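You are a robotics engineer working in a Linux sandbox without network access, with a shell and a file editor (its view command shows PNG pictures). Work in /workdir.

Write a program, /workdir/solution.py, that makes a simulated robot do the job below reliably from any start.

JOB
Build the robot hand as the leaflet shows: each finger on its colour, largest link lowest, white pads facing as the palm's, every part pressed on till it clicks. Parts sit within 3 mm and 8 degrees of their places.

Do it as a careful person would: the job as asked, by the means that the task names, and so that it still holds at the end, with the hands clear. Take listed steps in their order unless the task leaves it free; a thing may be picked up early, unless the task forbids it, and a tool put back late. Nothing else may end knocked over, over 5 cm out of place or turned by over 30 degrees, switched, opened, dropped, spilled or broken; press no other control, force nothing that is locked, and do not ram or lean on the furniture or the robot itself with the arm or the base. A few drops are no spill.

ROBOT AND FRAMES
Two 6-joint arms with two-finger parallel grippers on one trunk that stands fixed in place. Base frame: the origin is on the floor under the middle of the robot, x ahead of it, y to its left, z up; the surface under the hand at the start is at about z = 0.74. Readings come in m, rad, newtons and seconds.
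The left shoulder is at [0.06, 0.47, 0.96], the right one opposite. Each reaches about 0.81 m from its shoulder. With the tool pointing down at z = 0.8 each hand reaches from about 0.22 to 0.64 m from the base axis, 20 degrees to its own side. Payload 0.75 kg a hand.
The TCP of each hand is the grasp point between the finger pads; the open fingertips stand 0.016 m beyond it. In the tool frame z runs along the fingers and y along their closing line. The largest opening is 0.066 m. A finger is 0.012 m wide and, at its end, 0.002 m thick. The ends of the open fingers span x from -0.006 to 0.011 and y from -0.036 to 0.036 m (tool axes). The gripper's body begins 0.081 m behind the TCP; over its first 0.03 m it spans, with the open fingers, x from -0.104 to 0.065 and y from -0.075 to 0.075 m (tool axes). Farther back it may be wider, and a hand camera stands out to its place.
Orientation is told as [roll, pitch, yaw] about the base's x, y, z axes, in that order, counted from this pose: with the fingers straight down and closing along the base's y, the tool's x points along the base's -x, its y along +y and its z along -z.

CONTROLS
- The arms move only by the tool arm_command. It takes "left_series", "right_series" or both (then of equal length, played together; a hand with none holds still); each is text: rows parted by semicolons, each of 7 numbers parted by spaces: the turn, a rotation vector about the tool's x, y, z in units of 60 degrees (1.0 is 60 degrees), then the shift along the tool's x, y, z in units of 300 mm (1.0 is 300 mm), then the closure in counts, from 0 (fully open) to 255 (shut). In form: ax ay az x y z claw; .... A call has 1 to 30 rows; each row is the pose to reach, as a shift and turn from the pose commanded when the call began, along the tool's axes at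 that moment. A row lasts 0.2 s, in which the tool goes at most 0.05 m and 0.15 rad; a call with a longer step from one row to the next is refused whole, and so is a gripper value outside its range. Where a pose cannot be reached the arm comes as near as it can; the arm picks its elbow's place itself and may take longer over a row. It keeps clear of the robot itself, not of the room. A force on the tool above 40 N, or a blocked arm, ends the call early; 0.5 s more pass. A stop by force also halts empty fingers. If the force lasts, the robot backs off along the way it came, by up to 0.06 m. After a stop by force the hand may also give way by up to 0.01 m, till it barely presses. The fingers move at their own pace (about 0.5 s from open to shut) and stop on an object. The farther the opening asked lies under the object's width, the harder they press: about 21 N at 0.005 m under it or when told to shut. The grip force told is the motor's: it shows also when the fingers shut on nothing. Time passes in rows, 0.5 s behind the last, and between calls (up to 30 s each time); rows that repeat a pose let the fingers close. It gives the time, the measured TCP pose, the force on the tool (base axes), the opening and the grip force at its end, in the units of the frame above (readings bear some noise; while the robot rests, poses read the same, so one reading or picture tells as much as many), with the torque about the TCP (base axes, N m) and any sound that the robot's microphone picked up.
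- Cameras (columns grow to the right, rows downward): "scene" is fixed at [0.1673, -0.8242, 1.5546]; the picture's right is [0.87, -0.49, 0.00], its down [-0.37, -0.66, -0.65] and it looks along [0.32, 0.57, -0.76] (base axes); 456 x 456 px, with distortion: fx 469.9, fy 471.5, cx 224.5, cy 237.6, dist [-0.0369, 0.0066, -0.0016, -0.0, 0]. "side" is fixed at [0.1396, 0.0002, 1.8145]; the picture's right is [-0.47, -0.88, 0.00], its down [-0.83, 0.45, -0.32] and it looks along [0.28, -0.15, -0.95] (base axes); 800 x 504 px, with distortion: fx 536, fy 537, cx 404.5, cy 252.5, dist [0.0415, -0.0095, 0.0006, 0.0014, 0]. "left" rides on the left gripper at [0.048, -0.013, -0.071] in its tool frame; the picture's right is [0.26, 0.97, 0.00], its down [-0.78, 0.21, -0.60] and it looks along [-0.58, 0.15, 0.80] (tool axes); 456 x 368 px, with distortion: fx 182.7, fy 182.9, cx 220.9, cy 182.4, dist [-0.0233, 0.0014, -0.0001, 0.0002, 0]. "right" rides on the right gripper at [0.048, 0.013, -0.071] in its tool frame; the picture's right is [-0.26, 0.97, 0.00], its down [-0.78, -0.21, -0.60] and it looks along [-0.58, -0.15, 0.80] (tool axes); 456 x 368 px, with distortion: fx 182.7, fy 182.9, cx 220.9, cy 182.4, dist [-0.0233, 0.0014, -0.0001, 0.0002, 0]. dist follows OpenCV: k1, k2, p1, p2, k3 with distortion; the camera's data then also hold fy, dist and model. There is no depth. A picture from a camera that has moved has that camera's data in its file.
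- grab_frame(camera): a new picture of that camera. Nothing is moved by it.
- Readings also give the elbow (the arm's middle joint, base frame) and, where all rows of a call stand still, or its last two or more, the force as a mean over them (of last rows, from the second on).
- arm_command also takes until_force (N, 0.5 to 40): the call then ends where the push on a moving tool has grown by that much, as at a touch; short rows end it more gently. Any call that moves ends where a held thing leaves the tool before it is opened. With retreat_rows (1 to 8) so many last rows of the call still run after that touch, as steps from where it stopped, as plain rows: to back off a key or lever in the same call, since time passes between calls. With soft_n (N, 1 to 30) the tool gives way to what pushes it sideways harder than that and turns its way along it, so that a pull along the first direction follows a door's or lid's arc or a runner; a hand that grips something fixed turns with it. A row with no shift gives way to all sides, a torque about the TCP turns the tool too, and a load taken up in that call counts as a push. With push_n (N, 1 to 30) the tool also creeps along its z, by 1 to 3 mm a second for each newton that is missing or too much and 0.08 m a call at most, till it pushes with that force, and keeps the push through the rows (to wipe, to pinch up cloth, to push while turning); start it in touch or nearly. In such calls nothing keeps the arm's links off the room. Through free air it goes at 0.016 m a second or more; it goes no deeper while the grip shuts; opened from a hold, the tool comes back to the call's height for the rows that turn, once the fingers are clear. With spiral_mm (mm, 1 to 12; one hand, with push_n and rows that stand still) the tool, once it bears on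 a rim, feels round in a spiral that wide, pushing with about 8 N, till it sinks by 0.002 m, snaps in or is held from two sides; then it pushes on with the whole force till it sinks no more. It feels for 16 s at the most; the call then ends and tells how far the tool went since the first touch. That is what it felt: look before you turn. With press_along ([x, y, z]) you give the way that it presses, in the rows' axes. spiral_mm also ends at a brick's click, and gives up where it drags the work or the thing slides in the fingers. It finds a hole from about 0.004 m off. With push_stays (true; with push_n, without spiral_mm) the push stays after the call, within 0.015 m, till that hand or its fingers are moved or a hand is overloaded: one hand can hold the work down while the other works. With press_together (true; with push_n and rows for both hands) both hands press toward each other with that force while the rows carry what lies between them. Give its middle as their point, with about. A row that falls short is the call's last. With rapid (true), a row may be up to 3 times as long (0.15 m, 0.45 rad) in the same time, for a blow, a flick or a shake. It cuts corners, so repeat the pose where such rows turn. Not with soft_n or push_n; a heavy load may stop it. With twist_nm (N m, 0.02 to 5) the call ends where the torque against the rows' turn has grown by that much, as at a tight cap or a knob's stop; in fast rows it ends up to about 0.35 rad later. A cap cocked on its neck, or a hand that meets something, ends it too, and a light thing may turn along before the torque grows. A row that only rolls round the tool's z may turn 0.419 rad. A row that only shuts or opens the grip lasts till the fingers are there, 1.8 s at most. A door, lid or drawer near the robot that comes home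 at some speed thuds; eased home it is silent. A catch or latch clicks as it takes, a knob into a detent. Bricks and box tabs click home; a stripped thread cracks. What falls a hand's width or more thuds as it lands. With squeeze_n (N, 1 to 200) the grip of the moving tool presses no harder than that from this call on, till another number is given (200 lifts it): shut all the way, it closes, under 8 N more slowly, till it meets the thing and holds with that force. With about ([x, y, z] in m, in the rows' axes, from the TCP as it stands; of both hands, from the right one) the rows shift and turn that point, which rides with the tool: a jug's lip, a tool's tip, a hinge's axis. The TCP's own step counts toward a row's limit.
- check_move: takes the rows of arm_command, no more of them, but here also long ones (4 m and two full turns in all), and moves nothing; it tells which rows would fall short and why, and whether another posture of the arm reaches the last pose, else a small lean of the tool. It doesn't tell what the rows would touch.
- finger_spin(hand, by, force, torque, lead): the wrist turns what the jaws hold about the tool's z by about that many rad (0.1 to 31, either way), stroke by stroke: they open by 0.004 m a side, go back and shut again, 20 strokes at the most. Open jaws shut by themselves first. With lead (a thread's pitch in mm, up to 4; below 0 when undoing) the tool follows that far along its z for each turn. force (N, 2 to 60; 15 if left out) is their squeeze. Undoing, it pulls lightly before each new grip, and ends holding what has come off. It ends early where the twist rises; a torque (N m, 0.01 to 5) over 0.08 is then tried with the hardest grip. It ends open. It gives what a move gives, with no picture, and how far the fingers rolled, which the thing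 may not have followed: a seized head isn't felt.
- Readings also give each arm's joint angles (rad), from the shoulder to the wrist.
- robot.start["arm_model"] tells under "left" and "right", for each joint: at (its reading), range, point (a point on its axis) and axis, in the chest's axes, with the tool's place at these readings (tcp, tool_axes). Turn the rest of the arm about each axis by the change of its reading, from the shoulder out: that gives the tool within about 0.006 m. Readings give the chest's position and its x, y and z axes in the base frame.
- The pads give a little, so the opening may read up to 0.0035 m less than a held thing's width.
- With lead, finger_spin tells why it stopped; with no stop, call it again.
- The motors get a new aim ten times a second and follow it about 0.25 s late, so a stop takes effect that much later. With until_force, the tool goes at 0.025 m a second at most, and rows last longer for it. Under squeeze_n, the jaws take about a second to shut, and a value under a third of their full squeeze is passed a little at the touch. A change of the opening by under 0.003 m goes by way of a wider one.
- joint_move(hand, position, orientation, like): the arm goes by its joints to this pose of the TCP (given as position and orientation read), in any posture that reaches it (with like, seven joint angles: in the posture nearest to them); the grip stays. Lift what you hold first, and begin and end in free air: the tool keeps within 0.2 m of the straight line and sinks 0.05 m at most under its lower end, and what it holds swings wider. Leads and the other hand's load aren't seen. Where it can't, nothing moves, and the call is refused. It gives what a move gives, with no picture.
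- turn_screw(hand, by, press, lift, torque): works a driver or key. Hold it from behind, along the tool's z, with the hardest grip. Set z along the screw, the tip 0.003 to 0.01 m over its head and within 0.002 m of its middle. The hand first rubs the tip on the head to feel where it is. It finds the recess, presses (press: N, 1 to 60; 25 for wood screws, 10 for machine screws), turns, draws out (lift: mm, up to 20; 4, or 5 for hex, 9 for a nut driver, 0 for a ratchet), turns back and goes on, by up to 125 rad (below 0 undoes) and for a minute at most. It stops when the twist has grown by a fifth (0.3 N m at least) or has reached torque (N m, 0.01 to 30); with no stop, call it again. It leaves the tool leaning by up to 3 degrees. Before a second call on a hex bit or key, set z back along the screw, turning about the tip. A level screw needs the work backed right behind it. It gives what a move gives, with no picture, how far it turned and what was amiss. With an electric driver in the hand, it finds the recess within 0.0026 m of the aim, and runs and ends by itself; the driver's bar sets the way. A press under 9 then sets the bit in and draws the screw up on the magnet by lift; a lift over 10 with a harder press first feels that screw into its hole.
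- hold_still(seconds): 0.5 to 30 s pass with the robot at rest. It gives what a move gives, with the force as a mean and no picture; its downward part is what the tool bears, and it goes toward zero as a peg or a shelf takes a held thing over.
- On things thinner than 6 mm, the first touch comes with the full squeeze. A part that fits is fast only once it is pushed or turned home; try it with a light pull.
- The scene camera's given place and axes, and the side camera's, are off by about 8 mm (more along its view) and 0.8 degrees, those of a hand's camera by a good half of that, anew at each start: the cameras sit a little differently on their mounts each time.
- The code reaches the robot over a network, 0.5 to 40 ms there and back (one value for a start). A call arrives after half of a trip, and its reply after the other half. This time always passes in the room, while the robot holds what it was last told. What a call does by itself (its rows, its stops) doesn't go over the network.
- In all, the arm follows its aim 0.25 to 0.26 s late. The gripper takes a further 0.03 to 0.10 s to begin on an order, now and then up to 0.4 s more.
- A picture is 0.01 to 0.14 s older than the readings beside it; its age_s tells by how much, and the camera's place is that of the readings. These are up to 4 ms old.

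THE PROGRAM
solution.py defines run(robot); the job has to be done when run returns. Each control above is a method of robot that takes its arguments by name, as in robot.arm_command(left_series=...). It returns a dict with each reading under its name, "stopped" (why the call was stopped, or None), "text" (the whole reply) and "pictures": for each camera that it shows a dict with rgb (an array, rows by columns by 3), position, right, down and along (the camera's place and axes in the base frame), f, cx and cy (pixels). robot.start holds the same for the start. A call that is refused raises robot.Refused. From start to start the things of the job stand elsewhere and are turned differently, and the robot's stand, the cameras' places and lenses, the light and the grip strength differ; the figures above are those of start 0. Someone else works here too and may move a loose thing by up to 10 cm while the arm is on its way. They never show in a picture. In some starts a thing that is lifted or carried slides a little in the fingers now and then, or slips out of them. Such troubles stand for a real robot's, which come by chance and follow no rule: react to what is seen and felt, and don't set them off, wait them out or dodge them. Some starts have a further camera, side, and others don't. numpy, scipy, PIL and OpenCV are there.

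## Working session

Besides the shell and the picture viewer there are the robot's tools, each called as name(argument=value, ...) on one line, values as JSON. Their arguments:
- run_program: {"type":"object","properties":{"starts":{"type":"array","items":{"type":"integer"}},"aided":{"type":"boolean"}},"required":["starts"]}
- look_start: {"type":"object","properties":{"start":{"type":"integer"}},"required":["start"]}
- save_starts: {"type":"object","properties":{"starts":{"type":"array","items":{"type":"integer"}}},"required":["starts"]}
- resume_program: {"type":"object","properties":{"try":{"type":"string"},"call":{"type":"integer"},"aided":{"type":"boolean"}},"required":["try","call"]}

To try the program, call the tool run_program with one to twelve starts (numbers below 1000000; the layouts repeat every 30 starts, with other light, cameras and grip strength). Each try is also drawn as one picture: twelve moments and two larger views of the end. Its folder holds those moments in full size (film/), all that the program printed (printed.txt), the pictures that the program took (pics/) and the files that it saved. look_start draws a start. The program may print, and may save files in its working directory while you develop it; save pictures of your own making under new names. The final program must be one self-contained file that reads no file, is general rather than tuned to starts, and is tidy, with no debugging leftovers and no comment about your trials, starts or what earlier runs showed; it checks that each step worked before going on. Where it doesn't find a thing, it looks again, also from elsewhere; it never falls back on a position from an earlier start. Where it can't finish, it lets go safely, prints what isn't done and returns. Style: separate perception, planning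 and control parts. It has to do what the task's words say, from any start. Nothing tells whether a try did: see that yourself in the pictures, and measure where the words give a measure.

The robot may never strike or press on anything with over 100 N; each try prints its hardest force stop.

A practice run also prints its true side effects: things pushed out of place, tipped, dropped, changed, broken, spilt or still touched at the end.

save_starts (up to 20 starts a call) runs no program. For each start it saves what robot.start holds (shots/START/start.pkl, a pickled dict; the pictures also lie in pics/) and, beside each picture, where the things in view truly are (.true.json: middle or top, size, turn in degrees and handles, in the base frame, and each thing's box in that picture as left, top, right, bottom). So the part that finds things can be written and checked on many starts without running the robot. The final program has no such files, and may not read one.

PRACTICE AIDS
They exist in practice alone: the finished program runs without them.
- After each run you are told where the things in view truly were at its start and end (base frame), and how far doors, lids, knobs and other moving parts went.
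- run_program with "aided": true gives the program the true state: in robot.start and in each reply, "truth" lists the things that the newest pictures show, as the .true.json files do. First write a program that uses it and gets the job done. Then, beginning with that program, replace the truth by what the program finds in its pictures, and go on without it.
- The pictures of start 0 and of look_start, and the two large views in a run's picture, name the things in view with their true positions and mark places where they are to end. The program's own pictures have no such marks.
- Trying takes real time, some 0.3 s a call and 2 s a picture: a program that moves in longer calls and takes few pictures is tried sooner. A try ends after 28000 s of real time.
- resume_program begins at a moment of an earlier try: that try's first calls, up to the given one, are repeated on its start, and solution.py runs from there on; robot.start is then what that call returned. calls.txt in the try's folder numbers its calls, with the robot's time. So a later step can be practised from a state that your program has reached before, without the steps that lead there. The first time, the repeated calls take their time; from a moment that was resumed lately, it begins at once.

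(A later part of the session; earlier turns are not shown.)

run_program(starts=[324,354,342,343,344,345,346,347,348,350,352,353], aided=true)

```text
start 324: the program ran to its end; ended at 1053 s after 434 calls; force stops 0; side effects: none; picture: runs/026_start324/film.png
truly, at the start (base frame, m): red knuckle middle [0.3, 0.016, 0.768], turned 3.0 degrees; red long link middle [0.379, -0.118, 0.763], turned -97.0 degrees; red short link middle [0.377, -0.024, 0.758], turned 129.0 degrees; fingertip middle [0.318, 0.165, 0.755], turned -71.0 degrees; green knuckle middle [0.296, 0.249, 0.768], turned 142.0 degrees; green long link middle [0.452, -0.193, 0.763], turned -10.0 degrees; green short link middle [0.554, 0.19, 0.758], turned 87.0 degrees; fingertip middle [0.382, 0.023, 0.755], turned 15.0 degrees; blue knuckle middle [0.351, 0.111, 0.768], turned 81.0 degrees; blue long link middle [0.511, -0.168, 0.763], turned 143.0 degrees; blue short link middle [0.371, 0.299, 0.758], turned -8.0 degrees; fingertip middle [0.279, 0.42, 0.755], turned 6.0 degrees; yellow knuckle middle [0.514, 0.276, 0.768], turned 100.0 degrees; yellow long link middle [0.443, -0.252, 0.763], turned -120.0 degrees; yellow short link middle [0.395, 0.566, 0.758], turned 84.0 degrees; fingertip middle [0.507, 0.114, 0.755], turned 124.0 degrees
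truly, at the end (base frame, m): red knuckle middle [0.428, 0.192, 0.863], turned -91.0 degrees; red long link middle [0.428, 0.192, 0.904], turned -90.0 degrees; red short link middle [0.424, 0.192, 0.935], turned -90.0 degrees; fingertip middle [0.425, 0.032, 0.914], turned 161.0 degrees; green knuckle middle [0.428, 0.14, 0.863], turned -89.0 degrees; green long link middle [0.428, 0.14, 0.904], turned -90.0 degrees; green short link middle [0.424, 0.14, 0.935], turned -91.0 degrees; fingertip middle [0.425, 0.14, 0.957], turned 13.0 degrees; blue knuckle middle [0.428, 0.088, 0.864], turned -90.0 degrees; blue long link middle [0.428, 0.088, 0.904], turned -90.0 degrees; blue short link middle [0.424, 0.088, 0.935], turned -89.0 degrees; fingertip middle [0.425, 0.088, 0.957], turned 109.0 degrees; yellow knuckle middle [0.428, 0.032, 0.82], turned -90.0 degrees; yellow long link middle [0.428, 0.032, 0.861], turned -91.0 degrees; yellow short link middle [0.424, 0.032, 0.892], turned -90.0 degrees; fingertip middle [0.425, 0.192, 0.957], turned 102.0 degrees
The hand is built.

start 354: the program ran to its end; ended at 1280 s after 561 calls; force stops 0; side effects: none; picture: runs/026_start354/film.png
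truly, at the start (base frame, m): red knuckle middle [0.3, 0.016, 0.768], turned 3.0 degrees; red long link middle [0.379, -0.118, 0.763], turned -97.0 degrees; red short link middle [0.377, -0.024, 0.758], turned 129.0 degrees; fingertip middle [0.318, 0.165, 0.755], turned -71.0 degrees; green knuckle middle [0.296, 0.249, 0.768], turned 142.0 degrees; green long link middle [0.452, -0.193, 0.763], turned -10.0 degrees; green short link middle [0.554, 0.19, 0.758], turned 87.0 degrees; fingertip middle [0.382, 0.023, 0.755], turned 15.0 degrees; blue knuckle middle [0.351, 0.111, 0.768], turned 81.0 degrees; blue long link middle [0.511, -0.168, 0.763], turned 143.0 degrees; blue short link middle [0.371, 0.299, 0.758], turned -8.0 degrees; fingertip middle [0.279, 0.42, 0.755], turned 6.0 degrees; yellow knuckle middle [0.514, 0.276, 0.768], turned 100.0 degrees; yellow long link middle [0.443, -0.252, 0.763], turned -120.0 degrees; yellow short link middle [0.395, 0.566, 0.758], turned 84.0 degrees; fingertip middle [0.507, 0.114, 0.755], turned 124.0 degrees
truly, at the end (base frame, m): red knuckle middle [0.428, 0.192, 0.864], turned -91.0 degrees; red long link middle [0.428, 0.192, 0.905], turned -91.0 degrees; red short link middle [0.424, 0.192, 0.935], turned -90.0 degrees; fingertip middle [0.425, 0.139, 0.957], turned 13.0 degrees; green knuckle middle [0.428, 0.14, 0.864], turned -89.0 degrees; green long link middle [0.428, 0.139, 0.905], turned -90.0 degrees; green short link middle [0.424, 0.139, 0.935], turned -90.0 degrees; fingertip middle [0.425, 0.191, 0.957], turned -101.0 degrees; blue knuckle middle [0.428, 0.088, 0.864], turned -90.0 degrees; blue long link middle [0.428, 0.088, 0.905], turned -90.0 degrees; blue short link middle [0.424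, 0.088, 0.935], turned -90.0 degrees; fingertip middle [0.425, 0.087, 0.957], turned 102.0 degrees; yellow knuckle middle [0.428, 0.032, 0.821], turned -90.0 degrees; yellow long link middle [0.428, 0.032, 0.862], turned -90.0 degrees; yellow short link middle [0.424, 0.032, 0.892], turned -90.0 degrees; fingertip middle [0.425, 0.032, 0.914], turned 1.0 degrees
The hand is built.

start 342: the program ran to its end; ended at 900 s after 439 calls; force stops 0; side effects: none; picture: runs/026_start342/film.png
truly, at the start (base frame, m): red knuckle middle [0.261, -0.267, 0.768], turned 41.0 degrees; red long link middle [0.243, -0.086, 0.763], turned -3.0 degrees; red short link middle [0.325, -0.165, 0.758], turned 83.0 degrees; fingertip middle [0.286, 0.075, 0.755], turned 107.0 degrees; green knuckle middle [0.454, -0.233, 0.768], turned 55.0 degrees; green long link middle [0.39, -0.251, 0.763], turned -100.0 degrees; green short link middle [0.566, -0.072, 0.758], turned -1.0 degrees; fingertip middle [0.226, -0.199, 0.755], turned -138.0 degrees; blue knuckle middle [0.49, -0.327, 0.768], turned 156.0 degrees; blue long link middle [0.395, -0.309, 0.763], turned 51.0 degrees; blue short link middle [0.461, 0.136, 0.758], turned 0.0 degrees; fingertip middle [0.384, 0.162, 0.755], turned -164.0 degrees; yellow knuckle middle [0.35, 0.399, 0.768], turned -27.0 degrees; yellow long link middle [0.406, -0.389, 0.763], turned -131.0 degrees; yellow short link middle [0.352, 0.063, 0.758], turned -82.0 degrees; fingertip middle [0.459, -0.173, 0.755], turned -165.0 degrees
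truly, at the end (base frame, m): red knuckle middle [0.378, -0.008, 0.864], turned -90.0 degrees; red long link middle [0.378, -0.008, 0.905], turned -90.0 degrees; red short link middle [0.375, -0.008, 0.935], turned -91.0 degrees; fingertip middle [0.375, -0.112, 0.957], turned -20.0 degrees; green knuckle middle [0.377, -0.06, 0.864], turned -91.0 degrees; green long link middle [0.377, -0.06, 0.905], turned -90.0 degrees; green short link middle [0.374, -0.06, 0.935], turned -90.0 degrees; fingertip middle [0.375, -0.06, 0.957], turned 37.0 degrees; blue knuckle middle [0.377, -0.112, 0.863], turned -90.0 degrees; blue long link middle [0.377, -0.112, 0.904], turned -90.0 degrees; blue short link middle [0.374, -0.112, 0.935], turned -91.0 degrees; fingertip middle [0.376, -0.008, 0.957], turned 62.0 degrees; yellow knuckle middle [0.377, -0.168, 0.82], turned -90.0 degrees; yellow long link middle [0.377, -0.168, 0.861], turned -90.0 degrees; yellow short link middle [0.374, -0.168, 0.892], turned -90.0 degrees; fingertip middle [0.375, -0.168, 0.914], turned 147.0 degrees
The hand is built.

start 343: the program ran to its end; ended at 957 s after 478 calls; force stops 0; side effects: none; picture: runs/026_start343/film.png
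truly, at the start (base frame, m): red knuckle middle [0.338, -0.25, 0.768], turned -171.0 degrees; red long link middle [0.303, -0.476, 0.763], turned -53.0 degrees; red short link middle [0.45, -0.504, 0.758], turned -72.0 degrees; fingertip middle [0.371, 0.042, 0.755], turned 102.0 degrees; green knuckle middle [0.618, 0.171, 0.768], turned -117.0 degrees; green long link middle [0.478, -0.409, 0.763], turned 154.0 degrees; green short link middle [0.341, 0.158, 0.758], turned 99.0 degrees; fingertip middle [0.519, -0.339, 0.755], turned -101.0 degrees; blue knuckle middle [0.47, -0.586, 0.768], turned 15.0 degrees; blue long link middle [0.484, 0.056, 0.763], turned -59.0 degrees; blue short link middle [0.588, -0.066, 0.758], turned -146.0 degrees; fingertip middle [0.511, 0.314, 0.755], turned 156.0 degrees; yellow knuckle middle [0.455, 0.193, 0.768], turned 77.0 degrees; yellow long link middle [0.38, -0.326, 0.763], turned 168.0 degrees; yellow short link middle [0.298, 0.09, 0.758], turned 28.0 degrees; fingertip middle [0.321, 0.216, 0.755], turned -120.0 degrees
truly, at the end (base frame, m): red knuckle middle [0.478, -0.058, 0.863], turned -91.0 degrees; red long link middle [0.478, -0.058, 0.904], turned -91.0 degrees; red short link middle [0.474, -0.058, 0.935], turned -90.0 degrees; fingertip middle [0.475, -0.162, 0.957], turned 140.0 degrees; green knuckle middle [0.478, -0.11, 0.863], turned -90.0 degrees; green long link middle [0.478, -0.11, 0.904], turned -91.0 degrees; green short link middle [0.474, -0.11, 0.935], turned -91.0 degrees; fingertip middle [0.475, -0.218, 0.914], turned 168.0 degrees; blue knuckle middle [0.478, -0.162, 0.863], turned -90.0 degrees; blue long link middle [0.478, -0.162, 0.904], turned -90.0 degrees; blue short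 link middle [0.474, -0.162, 0.935], turned -91.0 degrees; fingertip middle [0.475, -0.058, 0.957], turned 16.0 degrees; yellow knuckle middle [0.478, -0.218, 0.82], turned -90.0 degrees; yellow long link middle [0.478, -0.218, 0.861], turned -90.0 degrees; yellow short link middle [0.474, -0.218, 0.892], turned -91.0 degrees; fingertip middle [0.475, -0.11, 0.957], turned -15.0 degrees
The hand is built.

start 344: the program ran to its end; ended at 1059 s after 488 calls; force stops 0; side effects: none; picture: runs/026_start344/film.png
truly, at the start (base frame, m): red knuckle middle [0.582, -0.153, 0.768], turned -125.0 degrees; red long link middle [0.413, -0.532, 0.763], turned -89.0 degrees; red short link middle [0.512, -0.133, 0.758], turned 113.0 degrees; fingertip middle [0.481, 0.04, 0.755], turned -106.0 degrees; green knuckle middle [0.396, 0.156, 0.768], turned -67.0 degrees; green long link middle [0.372, -0.242, 0.763], turned 127.0 degrees; green short link middle [0.574, 0.067, 0.758], turned 75.0 degrees; fingertip middle [0.43, -0.405, 0.755], turned 111.0 degrees; blue knuckle middle [0.304, -0.069, 0.768], turned 101.0 degrees; blue long link middle [0.366, -0.414, 0.763], turned -7.0 degrees; blue short link middle [0.537, -0.088, 0.758], turned -76.0 degrees; fingertip middle [0.349, 0.041, 0.755], turned -88.0 degrees; yellow knuckle middle [0.35, 0.268, 0.768], turned 79.0 degrees; yellow long link middle [0.381, -0.341, 0.763], turned 163.0 degrees; yellow short link middle [0.305, -0.224, 0.758], turned -91.0 degrees; fingertip middle [0.312, -0.011, 0.755], turned 29.0 degrees
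truly, at the end (base frame, m): red knuckle middle [0.428, -0.058, 0.864], turned -91.0 degrees; red long link middle [0.428, -0.058, 0.905], turned -91.0 degrees; red short link middle [0.424, -0.058, 0.935], turned -90.0 degrees; fingertip middle [0.425, -0.059, 0.957], turned -163.0 degrees; green knuckle middle [0.427, -0.11, 0.864], turned -91.0 degrees; green long link middle [0.427, -0.11, 0.905], turned -90.0 degrees; green short link middle [0.424, -0.11, 0.935], turned -90.0 degrees; fingertip middle [0.425, -0.218, 0.914], turned 151.0 degrees; blue knuckle middle [0.427, -0.162, 0.863], turned -90.0 degrees; blue long link middle [0.427, -0.162, 0.904], turned -90.0 degrees; blue short link middle [0.424, -0.162, 0.935], turned -90.0 degrees; fingertip middle [0.425, -0.11, 0.957], turned -112.0 degrees; yellow knuckle middle [0.427, -0.218, 0.82], turned -90.0 degrees; yellow long link middle [0.427, -0.218, 0.861], turned -90.0 degrees; yellow short link middle [0.424, -0.218, 0.892], turned -90.0 degrees; fingertip middle [0.425, -0.162, 0.957], turned -80.0 degrees
The hand is built.

start 345: the program ran to its end; ended at 1038 s after 479 calls; force stops 0; side effects: none; picture: runs/026_start345/film.png
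truly, at the start (base frame, m): red knuckle middle [0.338, -0.116, 0.768], turned -3.0 degrees; red long link middle [0.405, -0.118, 0.763], turned 9.0 degrees; red short link middle [0.543, 0.053, 0.758], turned 43.0 degrees; fingertip middle [0.645, 0.252, 0.755], turned 74.0 degrees; green knuckle middle [0.34, 0.381, 0.768], turned 70.0 degrees; green long link middle [0.456, -0.116, 0.763], turned -77.0 degrees; green short link middle [0.345, 0.284, 0.758], turned 31.0 degrees; fingertip middle [0.348, -0.363, 0.755], turned -144.0 degrees; blue knuckle middle [0.436, -0.277, 0.768], turned 67.0 degrees; blue long link middle [0.505, -0.315, 0.763], turned -3.0 degrees; blue short link middle [0.306, 0.178, 0.758], turned 96.0 degrees; fingertip middle [0.46, 0.176, 0.755], turned -163.0 degrees; yellow knuckle middle [0.401, 0.186, 0.768], turned -107.0 degrees; yellow long link middle [0.352, -0.305, 0.763], turned 26.0 degrees; yellow short link middle [0.524, 0.156, 0.758], turned -104.0 degrees; fingertip middle [0.239, 0.081, 0.755], turned -110.0 degrees
truly, at the end (base frame, m): red knuckle middle [0.427, 0.092, 0.864], turned -90.0 degrees; red long link middle [0.427, 0.092, 0.905], turned -90.0 degrees; red short link middle [0.424, 0.092, 0.935], turned -90.0 degrees; fingertip middle [0.425, 0.092, 0.957], turned -17.0 degrees; green knuckle middle [0.427, 0.04, 0.864], turned -90.0 degrees; green long link middle [0.427, 0.04, 0.905], turned -91.0 degrees; green short link middle [0.424, 0.04, 0.935], turned -91.0 degrees; fingertip middle [0.425, -0.067, 0.914], turned 96.0 degrees; blue knuckle middle [0.428, -0.012, 0.863], turned -90.0 degrees; blue long link middle [0.428, -0.012, 0.904], turned -89.0 degrees; blue short link middle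 [0.424, -0.012, 0.935], turned -90.0 degrees; fingertip middle [0.425, 0.04, 0.957], turned 23.0 degrees; yellow knuckle middle [0.428, -0.068, 0.821], turned -90.0 degrees; yellow long link middle [0.428, -0.068, 0.862], turned -90.0 degrees; yellow short link middle [0.424, -0.067, 0.892], turned -91.0 degrees; fingertip middle [0.425, -0.012, 0.957], turned -6.0 degrees
The hand is built.

start 346: the program ran to its end; ended at 924 s after 457 calls; force stops 0; side effects: none; picture: runs/026_start346/film.png
truly, at the start (base frame, m): red knuckle middle [0.475, -0.14, 0.768], turned -171.0 degrees; red long link middle [0.426, -0.528, 0.763], turned -140.0 degrees; red short link middle [0.453, -0.465, 0.758], turned 88.0 degrees; fingertip middle [0.295, -0.002, 0.755], turned 58.0 degrees; green knuckle middle [0.389, 0.027, 0.768], turned 174.0 degrees; green long link middle [0.521, -0.382, 0.763], turned 15.0 degrees; green short link middle [0.521, 0.094, 0.758], turned -95.0 degrees; fingertip middle [0.441, -0.349, 0.755], turned -23.0 degrees; blue knuckle middle [0.538, -0.195, 0.768], turned -36.0 degrees; blue long link middle [0.332, -0.254, 0.763], turned 49.0 degrees; blue short link middle [0.401, 0.176, 0.758], turned 5.0 degrees; fingertip middle [0.245, -0.126, 0.755], turned 110.0 degrees; yellow knuckle middle [0.308, 0.102, 0.768], turned 82.0 degrees; yellow long link middle [0.321, -0.568, 0.763], turned 69.0 degrees; yellow short link middle [0.292, 0.219, 0.758], turned -115.0 degrees; fingertip middle [0.25, -0.255, 0.755], turned -56.0 degrees
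truly, at the end (base frame, m): red knuckle middle [0.378, -0.058, 0.864], turned -90.0 degrees; red long link middle [0.378, -0.058, 0.905], turned -90.0 degrees; red short link middle [0.374, -0.057, 0.935], turned -90.0 degrees; fingertip middle [0.375, -0.162, 0.957], turned -62.0 degrees; green knuckle middle [0.377, -0.11, 0.864], turned -90.0 degrees; green long link middle [0.378, -0.11, 0.904], turned -90.0 degrees; green short link middle [0.374, -0.11, 0.935], turned -91.0 degrees; fingertip middle [0.375, -0.218, 0.914], turned 2.0 degrees; blue knuckle middle [0.377, -0.162, 0.863], turned -90.0 degrees; blue long link middle [0.377, -0.162, 0.904], turned -90.0 degrees; blue short link middle [0.374, -0.162, 0.935], turned -90.0 degrees; fingertip middle [0.375, -0.11, 0.957], turned -7.0 degrees; yellow knuckle middle [0.377, -0.218, 0.82], turned -90.0 degrees; yellow long link middle [0.377, -0.218, 0.861], turned -90.0 degrees; yellow short link middle [0.374, -0.218, 0.892], turned -90.0 degrees; fingertip middle [0.376, -0.057, 0.957], turned 144.0 degrees
The hand is built.

start 347: the program ran to its end; ended at 1064 s after 487 calls; force stops 0; side effects: none; picture: runs/026_start347/film.png
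truly, at the start (base frame, m): red knuckle middle [0.48, -0.286, 0.768], turned -156.0 degrees; red long link middle [0.346, -0.371, 0.763], turned -39.0 degrees; red short link middle [0.485, -0.439, 0.758], turned -90.0 degrees; fingertip middle [0.397, 0.243, 0.755], turned 2.0 degrees; green knuckle middle [0.381, 0.017, 0.768], turned 152.0 degrees; green long link middle [0.263, -0.23, 0.763], turned -61.0 degrees; green short link middle [0.346, 0.191, 0.758], turned 43.0 degrees; fingertip middle [0.318, -0.591, 0.755], turned 11.0 degrees; blue knuckle middle [0.368, -0.463, 0.768], turned -110.0 degrees; blue long link middle [0.405, -0.306, 0.763], turned -20.0 degrees; blue short link middle [0.452, 0.046, 0.758], turned 170.0 degrees; fingertip middle [0.571, -0.085, 0.755], turned -169.0 degrees; yellow knuckle middle [0.433, 0.107, 0.768], turned -71.0 degrees; yellow long link middle [0.344, -0.282, 0.763], turned -11.0 degrees; yellow short link middle [0.238, 0.036, 0.758], turned -110.0 degrees; fingertip middle [0.558, 0.006, 0.755], turned 15.0 degrees
truly, at the end (base frame, m): red knuckle middle [0.377, -0.058, 0.864], turned -90.0 degrees; red long link middle [0.377, -0.058, 0.905], turned -90.0 degrees; red short link middle [0.374, -0.058, 0.935], turned -90.0 degrees; fingertip middle [0.375, -0.111, 0.957], turned -135.0 degrees; green knuckle middle [0.377, -0.11, 0.864], turned -90.0 degrees; green long link middle [0.378, -0.111, 0.905], turned -90.0 degrees; green short link middle [0.374, -0.111, 0.935], turned -91.0 degrees; fingertip middle [0.375, -0.218, 0.914], turned 99.0 degrees; blue knuckle middle [0.377, -0.162, 0.864], turned -90.0 degrees; blue long link middle [0.377, -0.162, 0.904], turned -90.0 degrees; blue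 short link middle [0.374, -0.162, 0.935], turned -91.0 degrees; fingertip middle [0.375, -0.162, 0.957], turned 84.0 degrees; yellow knuckle middle [0.377, -0.218, 0.82], turned -90.0 degrees; yellow long link middle [0.377, -0.218, 0.861], turned -90.0 degrees; yellow short link middle [0.374, -0.218, 0.892], turned -90.0 degrees; fingertip middle [0.375, -0.058, 0.957], turned -16.0 degrees
The hand is built.

start 348: the program ran to its end; ended at 952 s after 448 calls; force stops 0; side effects: none; picture: runs/026_start348/film.png
truly, at the start (base frame, m): red knuckle middle [0.543, 0.071, 0.768], turned 123.0 degrees; red long link middle [0.278, 0.128, 0.763], turned 84.0 degrees; red short link middle [0.427, -0.196, 0.758], turned 159.0 degrees; fingertip middle [0.276, 0.225, 0.755], turned -146.0 degrees; green knuckle middle [0.367, 0.448, 0.768], turned 116.0 degrees; green long link middle [0.335, -0.097, 0.763], turned 80.0 degrees; green short link middle [0.537, 0.345, 0.758], turned 164.0 degrees; fingertip middle [0.496, -0.034, 0.755], turned 107.0 degrees; blue knuckle middle [0.507, 0.268, 0.768], turned 25.0 degrees; blue long link middle [0.385, -0.25, 0.763], turned 146.0 degrees; blue short link middle [0.546, 0.148, 0.758], turned 110.0 degrees; fingertip middle [0.428, 0.266, 0.755], turned -1.0 degrees; yellow knuckle middle [0.311, 0.293, 0.768], turned 173.0 degrees; yellow long link middle [0.312, 0.007, 0.763], turned -112.0 degrees; yellow short link middle [0.67, 0.285, 0.758], turned 72.0 degrees; fingertip middle [0.238, 0.352, 0.755], turned 62.0 degrees
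truly, at the end (base frame, m): red knuckle middle [0.428, 0.192, 0.864], turned -91.0 degrees; red long link middle [0.428, 0.192, 0.904], turned -90.0 degrees; red short link middle [0.424, 0.192, 0.935], turned -90.0 degrees; fingertip middle [0.425, 0.088, 0.957], turned 9.0 degrees; green knuckle middle [0.428, 0.14, 0.864], turned -91.0 degrees; green long link middle [0.428, 0.14, 0.905], turned -90.0 degrees; green short link middle [0.424, 0.14, 0.935], turned -90.0 degrees; fingertip middle [0.425, 0.192, 0.957], turned -15.0 degrees; blue knuckle middle [0.428, 0.088, 0.864], turned -90.0 degrees; blue long link middle [0.428, 0.088, 0.905], turned -89.0 degrees; blue short link middle [0.424, 0.088, 0.935], turned -89.0 degrees; fingertip middle [0.425, 0.14, 0.957], turned 171.0 degrees; yellow knuckle middle [0.428, 0.032, 0.821], turned -90.0 degrees; yellow long link middle [0.428, 0.032, 0.861], turned -90.0 degrees; yellow short link middle [0.424, 0.032, 0.892], turned -90.0 degrees; fingertip middle [0.425, 0.032, 0.914], turned -179.0 degrees
The hand is built.

start 350: the program ran to its end; ended at 1077 s after 531 calls; force stops 0; side effects: none; picture: runs/026_start350/film.png
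truly, at the start (base frame, m): red knuckle middle [0.589, -0.242, 0.768], turned 37.0 degrees; red long link middle [0.365, -0.216, 0.763], turned -169.0 degrees; red short link middle [0.549, -0.058, 0.758], turned 68.0 degrees; fingertip middle [0.263, 0.29, 0.755], turned 63.0 degrees; green knuckle middle [0.478, -0.046, 0.768], turned 35.0 degrees; green long link middle [0.29, 0.1, 0.763], turned 165.0 degrees; green short link middle [0.4, 0.26, 0.758], turned 88.0 degrees; fingertip middle [0.488, -0.251, 0.755], turned 152.0 degrees; blue knuckle middle [0.433, -0.164, 0.768], turned -134.0 degrees; blue long link middle [0.405, -0.289, 0.763], turned 132.0 degrees; blue short link middle [0.336, 0.486, 0.758], turned 156.0 degrees; fingertip middle [0.277, 0.206, 0.755], turned 130.0 degrees; yellow knuckle middle [0.38, 0.367, 0.768], turned 101.0 degrees; yellow long link middle [0.255, -0.215, 0.763], turned 172.0 degrees; yellow short link middle [0.445, 0.432, 0.758], turned 85.0 degrees; fingertip middle [0.539, 0.232, 0.755], turned -46.0 degrees
truly, at the end (base frame, m): red knuckle middle [0.428, 0.192, 0.864], turned -90.0 degrees; red long link middle [0.428, 0.191, 0.905], turned -90.0 degrees; red short link middle [0.425, 0.191, 0.935], turned -90.0 degrees; fingertip middle [0.425, 0.139, 0.957], turned -42.0 degrees; green knuckle middle [0.428, 0.14, 0.864], turned -91.0 degrees; green long link middle [0.428, 0.14, 0.905], turned -90.0 degrees; green short link middle [0.424, 0.139, 0.935], turned -89.0 degrees; fingertip middle [0.426, 0.191, 0.957], turned 60.0 degrees; blue knuckle middle [0.428, 0.088, 0.864], turned -90.0 degrees; blue long link middle [0.428, 0.088, 0.905], turned -90.0 degrees; blue short link middle [0.424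, 0.088, 0.935], turned -90.0 degrees; fingertip middle [0.425, 0.087, 0.957], turned 103.0 degrees; yellow knuckle middle [0.428, 0.032, 0.821], turned -90.0 degrees; yellow long link middle [0.428, 0.032, 0.861], turned -90.0 degrees; yellow short link middle [0.424, 0.032, 0.892], turned -90.0 degrees; fingertip middle [0.425, 0.032, 0.914], turned -135.0 degrees
The hand is built.

start 352: the program ran to its end; ended at 1039 s after 472 calls; force stops 0; side effects: none; picture: runs/026_start352/film.png
truly, at the start (base frame, m): red knuckle middle [0.569, -0.172, 0.768], turned 153.0 degrees; red long link middle [0.285, -0.264, 0.763], turned -131.0 degrees; red short link middle [0.443, -0.255, 0.758], turned 115.0 degrees; fingertip middle [0.292, 0.323, 0.755], turned -165.0 degrees; green knuckle middle [0.318, 0.088, 0.768], turned -146.0 degrees; green long link middle [0.338, -0.537, 0.763], turned -76.0 degrees; green short link middle [0.39, 0.12, 0.758], turned 1.0 degrees; fingertip middle [0.247, -0.333, 0.755], turned 61.0 degrees; blue knuckle middle [0.481, -0.329, 0.768], turned 2.0 degrees; blue long link middle [0.569, -0.474, 0.763], turned -129.0 degrees; blue short link middle [0.457, 0.286, 0.758], turned -129.0 degrees; fingertip middle [0.31, -0.148, 0.755], turned 113.0 degrees; yellow knuckle middle [0.332, 0.228, 0.768], turned -138.0 degrees; yellow long link middle [0.323, -0.094, 0.763], turned -139.0 degrees; yellow short link middle [0.397, 0.304, 0.758], turned -175.0 degrees; fingertip middle [0.347, 0.03, 0.755], turned -46.0 degrees
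truly, at the end (base frame, m): red knuckle middle [0.428, -0.008, 0.864], turned -90.0 degrees; red long link middle [0.428, -0.009, 0.905], turned -90.0 degrees; red short link middle [0.424, -0.009, 0.935], turned -90.0 degrees; fingertip middle [0.425, -0.06, 0.957], turned 14.0 degrees; green knuckle middle [0.427, -0.06, 0.864], turned -90.0 degrees; green long link middle [0.428, -0.06, 0.904], turned -90.0 degrees; green short link middle [0.424, -0.06, 0.935], turned -90.0 degrees; fingertip middle [0.425, -0.112, 0.957], turned -49.0 degrees; blue knuckle middle [0.427, -0.112, 0.864], turned -90.0 degrees; blue long link middle [0.427, -0.112, 0.905], turned -90.0 degrees; blue short link middle [0.424, -0.112, 0.935], turned -89.0 degrees; fingertip middle [0.425, -0.168, 0.914], turned -115.0 degrees; yellow knuckle middle [0.427, -0.168, 0.821], turned -90.0 degrees; yellow long link middle [0.428, -0.168, 0.861], turned -90.0 degrees; yellow short link middle [0.424, -0.168, 0.892], turned -90.0 degrees; fingertip middle [0.425, -0.01, 0.957], turned 148.0 degrees
The hand is built.

start 353: the program ran to its end; ended at 1216 s after 537 calls; force stops 0; side effects: none; picture: runs/026_start353/film.png
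truly, at the start (base frame, m): red knuckle middle [0.284, 0.025, 0.768], turned 67.0 degrees; red long link middle [0.253, -0.432, 0.763], turned 67.0 degrees; red short link middle [0.289, -0.104, 0.758], turned -179.0 degrees; fingertip middle [0.4, 0.186, 0.755], turned 10.0 degrees; green knuckle middle [0.442, 0.242, 0.768], turned -122.0 degrees; green long link middle [0.479, -0.166, 0.763], turned 174.0 degrees; green short link middle [0.511, 0.161, 0.758], turned -8.0 degrees; fingertip middle [0.412, -0.331, 0.755], turned 70.0 degrees; blue knuckle middle [0.495, -0.064, 0.768], turned -160.0 degrees; blue long link middle [0.326, -0.372, 0.763], turned 71.0 degrees; blue short link middle [0.248, 0.242, 0.758], turned 122.0 degrees; fingertip middle [0.311, 0.122, 0.755], turned 33.0 degrees; yellow knuckle middle [0.34, 0.415, 0.768], turned 58.0 degrees; yellow long link middle [0.369, -0.142, 0.763], turned 50.0 degrees; yellow short link middle [0.329, 0.206, 0.758], turned 52.0 degrees; fingertip middle [0.451, 0.418, 0.755], turned -154.0 degrees
truly, at the end (base frame, m): red knuckle middle [0.428, 0.092, 0.864], turned -90.0 degrees; red long link middle [0.428, 0.092, 0.904], turned -90.0 degrees; red short link middle [0.424, 0.092, 0.935], turned -89.0 degrees; fingertip middle [0.425, 0.092, 0.957], turned -138.0 degrees; green knuckle middle [0.428, 0.04, 0.864], turned -90.0 degrees; green long link middle [0.428, 0.04, 0.905], turned -89.0 degrees; green short link middle [0.424, 0.039, 0.935], turned -89.0 degrees; fingertip middle [0.425, -0.068, 0.914], turned 115.0 degrees; blue knuckle middle [0.428, -0.012, 0.864], turned -90.0 degrees; blue long link middle [0.428, -0.012, 0.905], turned -90.0 degrees; blue short link middle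 [0.424, -0.011, 0.935], turned -90.0 degrees; fingertip middle [0.425, 0.039, 0.957], turned -83.0 degrees; yellow knuckle middle [0.427, -0.068, 0.821], turned -90.0 degrees; yellow long link middle [0.427, -0.068, 0.862], turned -90.0 degrees; yellow short link middle [0.424, -0.068, 0.892], turned -90.0 degrees; fingertip middle [0.425, -0.011, 0.957], turned -137.0 degrees
The hand is built.
```

```bash
cd /workdir && cp -r src /tmp/src_026 && for d in runs/026_*; do echo "== $d"; grep -E "MISHAP|retry|replanned|room|doubt|gone|END" $d/log.txt | cut -c1-150; done
```

```text
== runs/026_start324
 389 171.7 c53 p22 gone red long link [ 380.5 -120.6  763.5] 8.32
 532 274.4 c104 p29 MISHAP stopped in row 1 (left hand): the held thing left the tool; the commanded pose is now the measured one
1012 578.7 c245 p47 doubt yellow short link False True 0.92
1876 1052.9 c434 p71 END cpu 345
== runs/026_start342
1015 579.8 c287 p57 retry -0.76 [-0.1 -0.2 -0.8]
1594 899.5 c439 p74 END cpu 224
== runs/026_start343
 377 165.3 c53 p22 room blue short link [588.6 -69.3 758. ] inf 15.66
 482 242.6 c93 p28 replanned (True, np.float64(0.031499884612640736))
1113 695.5 c360 p56 doubt red short link False True 0.82
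1611 956.8 c478 p72 END cpu 198
== runs/026_start344
 343 117.3 c41 p17 gone fingertip [314.  -12.1 755. ] 8.18
 466 227.0 c85 p24 MISHAP the jaws did not meet the part's width
 483 233.7 c90 p25 gone blue knuckle [304.4 -68.6 767. ] 14.25
 635 320.0 c113 p29 room green long link [ 372.4 -242.6  763.5] 2.75 14.87
1130 624.8 c274 p57 doubt yellow short link False True 0.96
1840 1058.7 c488 p85 END cpu 304
== runs/026_start345
 404 184.5 c62 p24 room red short link [553.   47.6 758. ] inf 12.09
 601 326.4 c138 p33 gone red long link [ 411.4 -119.   763.5] 8.09
1782 1037.5 c479 p74 END cpu 266
== runs/026_start346
 444 196.2 c75 p22 replanned (False, np.float64(3.01788498903004))
 842 495.3 c247 p41 doubt yellow short link False True 0.94
1489 871.6 c439 p63 retry -1.00 [-0.2  0.2 -1. ]
1606 924.5 c457 p66 END cpu 220
== runs/026_start347
 900 513.4 c251 p51 MISHAP the jaws did not meet the part's width
 921 518.9 c256 p52 gone yellow short link [236.5  34.2 756.8] 14.42
 980 552.5 c263 p55 room yellow short link [199.2 -17.5 757.8] inf 9.63
1104 607.0 c273 p57 replanned (False, np.float64(3.312774011442624))
1121 620.7 c280 p58 room fingertip [569.9 -87.2 755. ] 12.96 12.91
1170 635.5 c282 p59 doubt fingertip True False 0.57
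1894 1063.6 c487 p86 END cpu 303
== runs/026_start348
 532 279.6 c113 p28 replanned (True, np.float64(0.17423233017694947))
 711 418.4 c190 p36 MISHAP the jaws did not meet the part's width
 726 426.2 c195 p37 gone red long link [273.6 129.  763.2] 14.49
 921 551.0 c249 p46 replanned (True, np.float64(0.8246319038582857))
1639 952.2 c448 p69 END cpu 233
== runs/026_start350
1021 641.0 c315 p54 doubt blue short link False True 0.92
1085 672.8 c328 p58 replanned (True, np.float64(0.1579527260882887))
1468 872.0 c433 p71 retry -4.00 [ 1.  -2.3 -4. ]
1498 883.3 c439 p72 retry 0.09 [0.5 1.5 0.1]
1535 897.4 c447 p73 retry -1.43 [ 2.7 -0.1 -1.4]
1840 1076.7 c531 p85 END cpu 246
== runs/026_start352
 570 312.9 c135 p30 MISHAP stopped in row 8 (right hand): the held thing left the tool; the commanded pose is now the measured one
1491 865.1 c412 p67 retry -1.45 [-1.  -0.2 -1.4]
1693 959.6 c446 p72 retry 0.03 [0. 0. 0.]
1722 972.7 c452 p73 retry 1.02 [0.2 0.1 1. ]
1830 1038.6 c472 p76 END cpu 290
== runs/026_start353
 425 193.2 c66 p25 gone fingertip [790.5 406.4 755. ] 0.75
2049 1215.9 c537 p90 END cpu 326
== runs/026_start354
 435 173.1 c55 p23 room fingertip [510.8 109.7 755. ] 4.07 6.59
 505 221.7 c73 p27 gone yellow knuckle [524.  267.4 768.5] 1.65
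1083 628.6 c284 p53 doubt yellow short link False True 0.99
1647 932.3 c418 p70 replanned (False, np.float64(5.367909439029226))
1960 1121.4 c494 p82 retry -0.09 [ 0.5 -0.5 -0.1]
1983 1131.5 c502 p83 retry 0.97 [0.1 0.1 1. ]
2013 1148.6 c512 p84 retry 1.66 [-0.3 -0.4  1.7]
2032 1160.2 c518 p85 retry 0.30 [0.  0.  0.3]
2184 1280.3 c561 p92 END cpu 392
```

View /workdir/runs/026_start354/film.png

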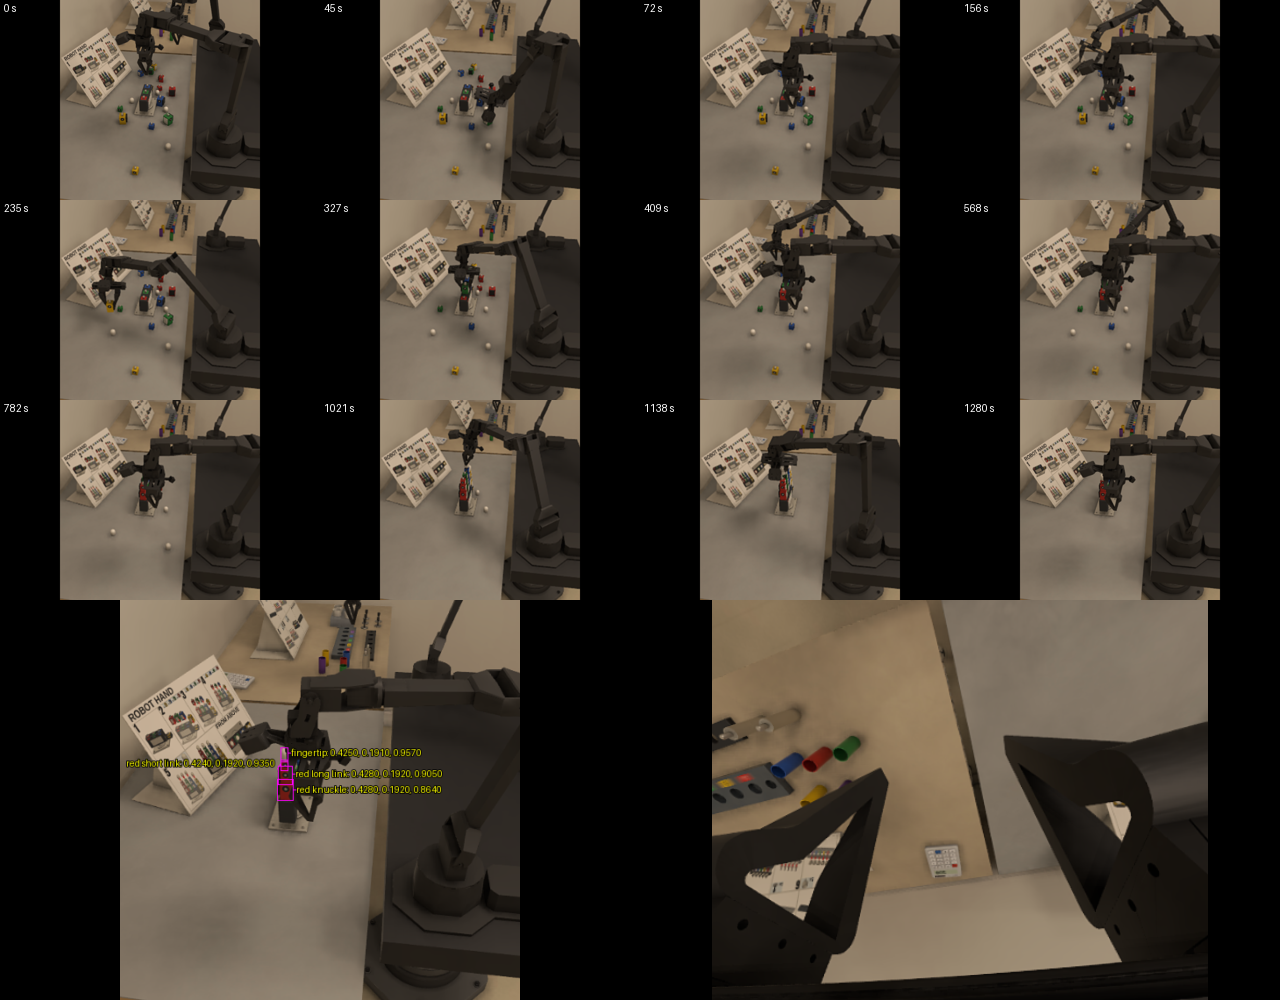

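```bash
cd /workdir && cat src/10_geometry.py src/20_models.py
```

```text
"""Builds the robot hand of the leaflet: knuckles, long links, short links and fingertips, pressed onto the palm.

The file has these parts: geometry, models, perception, planning, control and the job itself.
Poses are 4 x 4 matrices in the base frame, in metres and radians; only the model drawings are in millimetres.
"""
import collections
import contextlib
import dataclasses
import functools
import itertools
from dataclasses import dataclass, field

import cv2
import numpy as np
from scipy.optimize import least_squares
from scipy.spatial import ConvexHull, KDTree
from scipy.spatial.transform import Rotation

# ======================================================================================================================
# Geometry
# ======================================================================================================================

X, Y, Z = np.eye(3)
DEGREE = np.pi / 180


def frame(position=(0, 0, 0), rotation=None):
    pose = np.eye(4)
    pose[:3, 3] = position
    if rotation is not None:
        pose[:3, :3] = rotation
    return pose


def turned(vector):
    return cv2.Rodrigues(np.asarray(vector, float))[0]


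def turn_of(rotation):
    return Rotation.from_matrix(rotation).as_rotvec()


def inverse(pose):
    return frame(-pose[:3, :3].T @ pose[:3, 3], pose[:3, :3].T)


def apply(pose, points):
    return np.asarray(points) @ pose[:3, :3].T + pose[:3, 3]


def raised(pose, height):
    return frame(Z * height) @ pose


def turned_about(point, vector):
    return frame(point, turned(vector)) @ frame(-point)


def length(vector):
    return np.linalg.norm(vector, axis=-1)


def unit(vector):
    return vector / length(vector)[..., None]


def heading(vector):
    return np.arctan2(vector[1], vector[0])


def box(xs, ys, zs):
    return np.array(list(itertools.product(xs, ys, zs))) / 1000


def lathe(profile, sides):
    """Corners of a solid of revolution about z, from (radius, height) pairs."""
    angles = (np.arange(sides) + 0.5) * 2 * np.pi / sides
    grow = 2 / (1 + np.cos(np.pi / sides))
    return np.array([(grow * r * np.cos(a), grow * r * np.sin(a), z) for r, z in profile for a in angles]) / 1000


class Shape:
    """A union of convex solids, each given as (corners, stuff)."""

    def __init__(self, solids):
        planes, first, edges, faces = [], [], [], []
        for corners, _ in solids:
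            hull = ConvexHull(corners)
            normals = hull.equations[:, :3]
            kept, face = np.unique((normals @ normals.T > 1 - 1e-7).argmax(1), return_inverse=True)
            first.append(len(planes))
            planes.extend(hull.equations[kept])
            for i, triangle in enumerate(hull.simplices):
                for j, other in enumerate(hull.neighbors[i]):
                    if face[i] < face[other]:
                        edges.append(corners[np.delete(triangle, j)])
                        faces.append((first[-1] + face[i], first[-1] + face[other]))
        self.planes, self.first, self.edges, self.faces = map(np.array, (planes, first, edges, faces))
        self.stuff = np.array([stuff for _, stuff in solids])
        self.corners = np.vstack([corners for corners, _ in solids])
        self.centre = (self.corners.min(0) + self.corners.max(0)) / 2
        self.radius = length(self.corners - self.centre).max()

    def cast(self, pose, eye, rays):
        """Distance to, and stuff of, the first surface on each unit ray from the eye."""
        distance, stuff = np.full(len(rays), np.inf), np.zeros(len(rays), int)
        centre = apply(pose, self.centre) - eye
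        near = np.nonzero((rays @ centre) ** 2 >= centre @ centre - self.radius ** 2)[0]
        if len(near):
            height = self.planes[:, :3] @ apply(inverse(pose), eye) + self.planes[:, 3]
            slope = (self.planes[:, :3] @ pose[:3, :3].T) @ rays[near].T + 1e-12
            crossing = -height[:, None] / slope
            enter = np.maximum.reduceat(np.where(slope < 0, crossing, -np.inf), self.first)
            leave = np.minimum.reduceat(np.where(slope > 0, crossing, np.inf), self.first)
            enter[(enter >= leave) | (enter <= 0)] = np.inf
            distance[near] = enter.min(0)
            stuff[near] = np.where(np.isfinite(distance[near]), self.stuff[enter.argmin(0)], 0)
        return distance, stuff

    def clearance(self, points):
        """How far, at least, each point (in the shape's own frame) lies outside the shape."""
        return np.maximum.reduceat(self.planes[:, :3] @ points.T + self.planes[:, 3:], self.first).min(0)

    def normals(self, points):
        """The outward normals at points on the surface."""
        return self.planes[np.abs(self.planes[:, :3] @ points.T + self.planes[:, 3:]).argmin(0), :3]

    def cloud(self):
        """Points that stand for the surface in clearance checks: along the edges and over the faces."""
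        step = np.clip(self.radius / 20, 0.004, 0.025)
        along = [np.linspace(a, b, int(length(b - a) / step) + 2) for a, b in self.edges]
        grid = np.stack(np.meshgrid(*[np.arange(a + step / 2, b, step)
                                      for a, b in zip(self.corners.min(0), self.corners.max(0))]), -1).reshape(-1, 3)
        points = np.vstack(along + [grid[np.abs(self.clearance(grid) + step / 2) <= step / 2]])
        points = points[self.clearance(points) > -step]
        return points[np.unique(np.round(points / step * 1.5), axis=0, return_index=True)[1]]


def moved(bodies, motion):
    """A body is a (shape, pose) pair."""
    return [(shape, motion @ pose) for shape, pose in bodies]


def cast(bodies, eye, rays):
    """Like Shape.cast, for a list of bodies."""
    distance, stuff = np.full(len(rays), np.inf), np.zeros(len(rays), int)
    for shape, pose in bodies:
        its_distance, its_stuff = shape.cast(pose, eye, rays)
        nearer = its_distance < distance
        distance[nearer], stuff[nearer] = its_distance[nearer], its_stuff[nearer]
    return distance, stuff


# ======================================================================================================================
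# Models: what the parts, the palm, the leaflet and the gripper look like
# ======================================================================================================================

NOTHING, RED, GREEN, BLUE, YELLOW, DARK, WHITE, METAL, UNKNOWN = range(9)
COLOURS = {RED: "red", GREEN: "green", BLUE: "blue", YELLOW: "yellow"}
TABLE = 0.74
PEG = 0.011


@dataclass(frozen=True)
class Kind:
    """A kind of part. Its frame lies in the middle of its foot: z up, the pad on -y, the motor on +y."""
    name: str
    width: float
    depth: float
    height: float
    grips: tuple = (0.58, 0.76)     # at what shares of its height it is held, the better first


KNUCKLE = Kind("knuckle", 35, 30, 46)
LONG_LINK = Kind("long link", 28, 25, 36)
SHORT_LINK = Kind("short link", 24, 22, 25)
FINGERTIP = Kind("fingertip", 24, 24, 30, (0.4, 0.52))
LINKS = (KNUCKLE, LONG_LINK, SHORT_LINK)
LAYERS = LINKS + (FINGERTIP,)

# The palm's frame lies on the table under the green socket, with x along the row and the pad on -y.
SOCKETS = {RED: (-52, 95), GREEN: (0, 95), BLUE: (52, 95), YELLOW: (107.7, 52.5)}

# The ways in which a part can rest on the table: upright first, then on its sides.
RESTS = (np.eye(3), turned(Y * np.pi / 2), turned(-Y * np.pi / 2), turned(X * np.pi / 2), turned(-X * np.pi / 2))

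# The table top's corners in the palm's frame.
TABLE_FROM, TABLE_TO = np.array([-0.58, -0.22]), np.array([0.62, 0.5])

LEAFLET_WIDTH, LEAFLET_LENGTH, LEAFLET_LEAN = 0.423, 0.305, 28 * DEGREE


def about(width):
    return -width / 2, width / 2


def peg_corners(foot, is_round=False):
    """A chamfered peg that stands at this height."""
    cuts = (0, foot - 1), (0, foot + PEG * 1000 - 1.8), (2.1, foot + PEG * 1000)
    if is_round:
        return lathe([(5 - inset, z) for inset, z in cuts], 12)
    return np.vstack([box(about(14 - 2 * inset), about(10 - 2 * inset), [z]) for inset, z in cuts])


@functools.cache
def part_shape(kind, colour):
    if kind is FINGERTIP:
        radius = kind.width / 2
        dome = [(radius * np.cos(a), kind.height - radius + radius * np.sin(a))
                for a in np.radians([0, 22, 45, 66, 84])]
        return Shape([(lathe([(radius, 0)] + dome, 16), WHITE)])
    back, top, hinge = kind.depth / 2, kind.height, 0.32 * kind.depth
    solids = [(box(about(kind.width), about(kind.depth), (0, top)), colour),
              (box(about(kind.width - 11.2), (-back - 2, -back + 1), (6, top - 6)), WHITE),
              (peg_corners(top, kind is SHORT_LINK), METAL)]
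    for radius, width, sides, stuff in ((hinge, 0.4, 12, DARK), (hinge * 0.44, 0.6, 6, METAL)):
        disc = lathe([(radius, x) for x in about(kind.width + width)], sides)[:, [2, 0, 1]]
        solids.append((disc + Z * (top - hinge - 3.4) / 1000, stuff))
    if kind is not SHORT_LINK:
        solids.append((box(about(kind.width - 6.5), (back - 1, back + 7), (11, top - 3)), DARK))
    return Shape(solids)


@functools.cache
def palm_shape():
    solids = [(box(about(144.2), about(39.7), (28.5, 95)), DARK),
              (box((71, 126.4), about(36.1), (32.2, 52.5)), DARK),
              (box(about(100.3), (-22.3, -19), (35.4, 73.4)), WHITE),
              (box(about(146), about(98), (0, 4)), METAL),
              (lathe([(28, 3), (28, 30)], 8), METAL)]
    for colour, (x, z) in SOCKETS.items():
        front = -18.05 if colour == YELLOW else -19.85
        solids += [(box((x - 14.2, x + 14.2), about(28.4), (z - 1, z + 0.2)), colour),
                   (box((x - 13.2, x + 13.2), (front - 0.2, front + 1), (z - 15.5, z - 5.7)), colour),
                   (peg_corners(z) + X * x / 1000, METAL)]
    return Shape(solids)


@functools.cache
def leaflet_shape():
    """The leaning board with the room under it. Its frame lies in the middle of its foot, with x to its back."""
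    back, top = LEAFLET_LENGTH * np.sin(LEAFLET_LEAN), LEAFLET_LENGTH * np.cos(LEAFLET_LEAN)
    corners = [(x, y, z) for y in about(LEAFLET_WIDTH) for x, z in ((0, 0), (back, top), (back + 0.03, 0))]
    return Shape([(np.array(corners), UNKNOWN)])


PINCH = np.array([0.003, 0, 0.0145])    # where the jaws touch what they hold, in the tool frame


def jaw_solids(gap, stuff):
    """Each jaw is a wedge on a block, drawn as cuts: z, range of x, inner and outer distance from the gap."""
    wedge = ((16.5, (-1.8, 8), (0, 1.7)), (-30, (-18.5, 17.2), (4.5, 22.1)))
    block = ((-29, (-19, 18), (4, 23)), (-42, (-27, 28), (5, 29)), (-75, (-30, 30), (7, 29)))
    return [(np.array([(x, side * (gap * 500 + y), z) for z, xs, ys in cuts for x in xs for y in ys]) / 1000, made_of)
            for side in (-1, 1) for cuts, made_of in ((wedge, stuff), (block, UNKNOWN))]


@functools.cache
def jaws_shape(gap_mm, stuff=UNKNOWN):
    return Shape(jaw_solids(gap_mm / 1000, stuff))


@functools.cache
def gripper_shape(gap_mm):
    """The jaws with their rail, the motor, the two cameras and the wrist."""
    rail = np.vstack([box(about(42), about(153), [-79]), box(about(58), about(153), [-102])])
    camera = np.vstack([box([x], about(56), [z]) for x, z in ((20, -92), (20, -80), (55, -68), (65, -82), (50, -94))])
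    body = [rail, camera, box((-43, 22), about(44), (-136, -87)), box((-105, -40), about(46), (-142, -100)),
            lathe([(44, -240), (44, -130)], 8)]
    return Shape(jaw_solids(gap_mm / 1000, UNKNOWN) + [(corners, UNKNOWN) for corners in body])


@functools.cache
def trunk_shape():
    """The robot's platform and the arms' pedestals, with the berth that the arms give them; in the base frame."""
    pedestal = lathe([(120, 740), (120, 1000)], 12)
    return Shape([(box((0, 183), about(1200), (740, 844)), UNKNOWN)]
                 + [(pedestal + (0.06, y, 0), UNKNOWN) for y in (-0.47, 0.47)])


@functools.cache
def unseen_shape():
    """The room in which things may stand, as long as the bench has not been seen; in the base frame."""
    near, far = box((140, 480), about(1600), (860, 870)), box((480, 900), about(1600), (860, 1010))
    return Shape([(near, UNKNOWN), (far, UNKNOWN)])


def nominal_eye(side):
    """The hand camera's pose in the tool frame, as drawn."""
    s = 1 if side == "right" else -1
    axes = [[-s * 0.256, -0.7758, -0.5768], [0.9667, -s * 0.2055, -s * 0.1527], [0, -0.5966, 0.8025]]
    return frame((0.048, s * 0.0127, -0.0707), Rotation.from_matrix(axes).as_matrix())


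def resting(kind, rotation, place):
    """The pose of a part that rests on the table, turned like this, with its centre over this place."""
    shape = part_shape(kind, RED)
    origin = np.asarray(place)[:2] - (rotation @ shape.centre)[:2]
    return frame((*origin, TABLE - (shape.corners @ rotation[2]).min()), rotation)


def seat_of(palm, colour, kind):
    """Where a part belongs."""
    x, z = SOCKETS[colour]
    below = sum(lower.height for lower in LAYERS[:LAYERS.index(kind)])
    return palm @ frame((x / 1000, 0, (z + below) / 1000))


def name_of(kind, colour):
    return kind.name if kind is FINGERTIP else f"{COLOURS[colour]} {kind.name}"


@dataclass(eq=False)
class Part:
    """A part as it was last seen."""
    kind: Kind
    colour: int
    pose: np.ndarray
    weight: float = 0.0     # how good the best look at it was
    votes: np.ndarray = field(default_factory=lambda: np.zeros(4))      # evidence for its four quarter turns
    doubtful: bool = False  # it may rest otherwise than it seems
    studied: bool = False   # it has been looked at from two sides since it came to rest here
    hopeless: bool = False  # there is no way to take it from here

    @property
    def shape(self):
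        return part_shape(self.kind, self.colour)

    @property
    def body(self):
        return self.shape, self.pose

    @property
    def centre(self):
        return apply(self.pose, self.shape.centre)

    @property
    def cloud(self):
        return apply(self.pose, self.shape.cloud)

    @property
    def upright(self):
        return self.pose[2, 2] > 0.9

    def __str__(self):
        return name_of(self.kind, self.colour)
```

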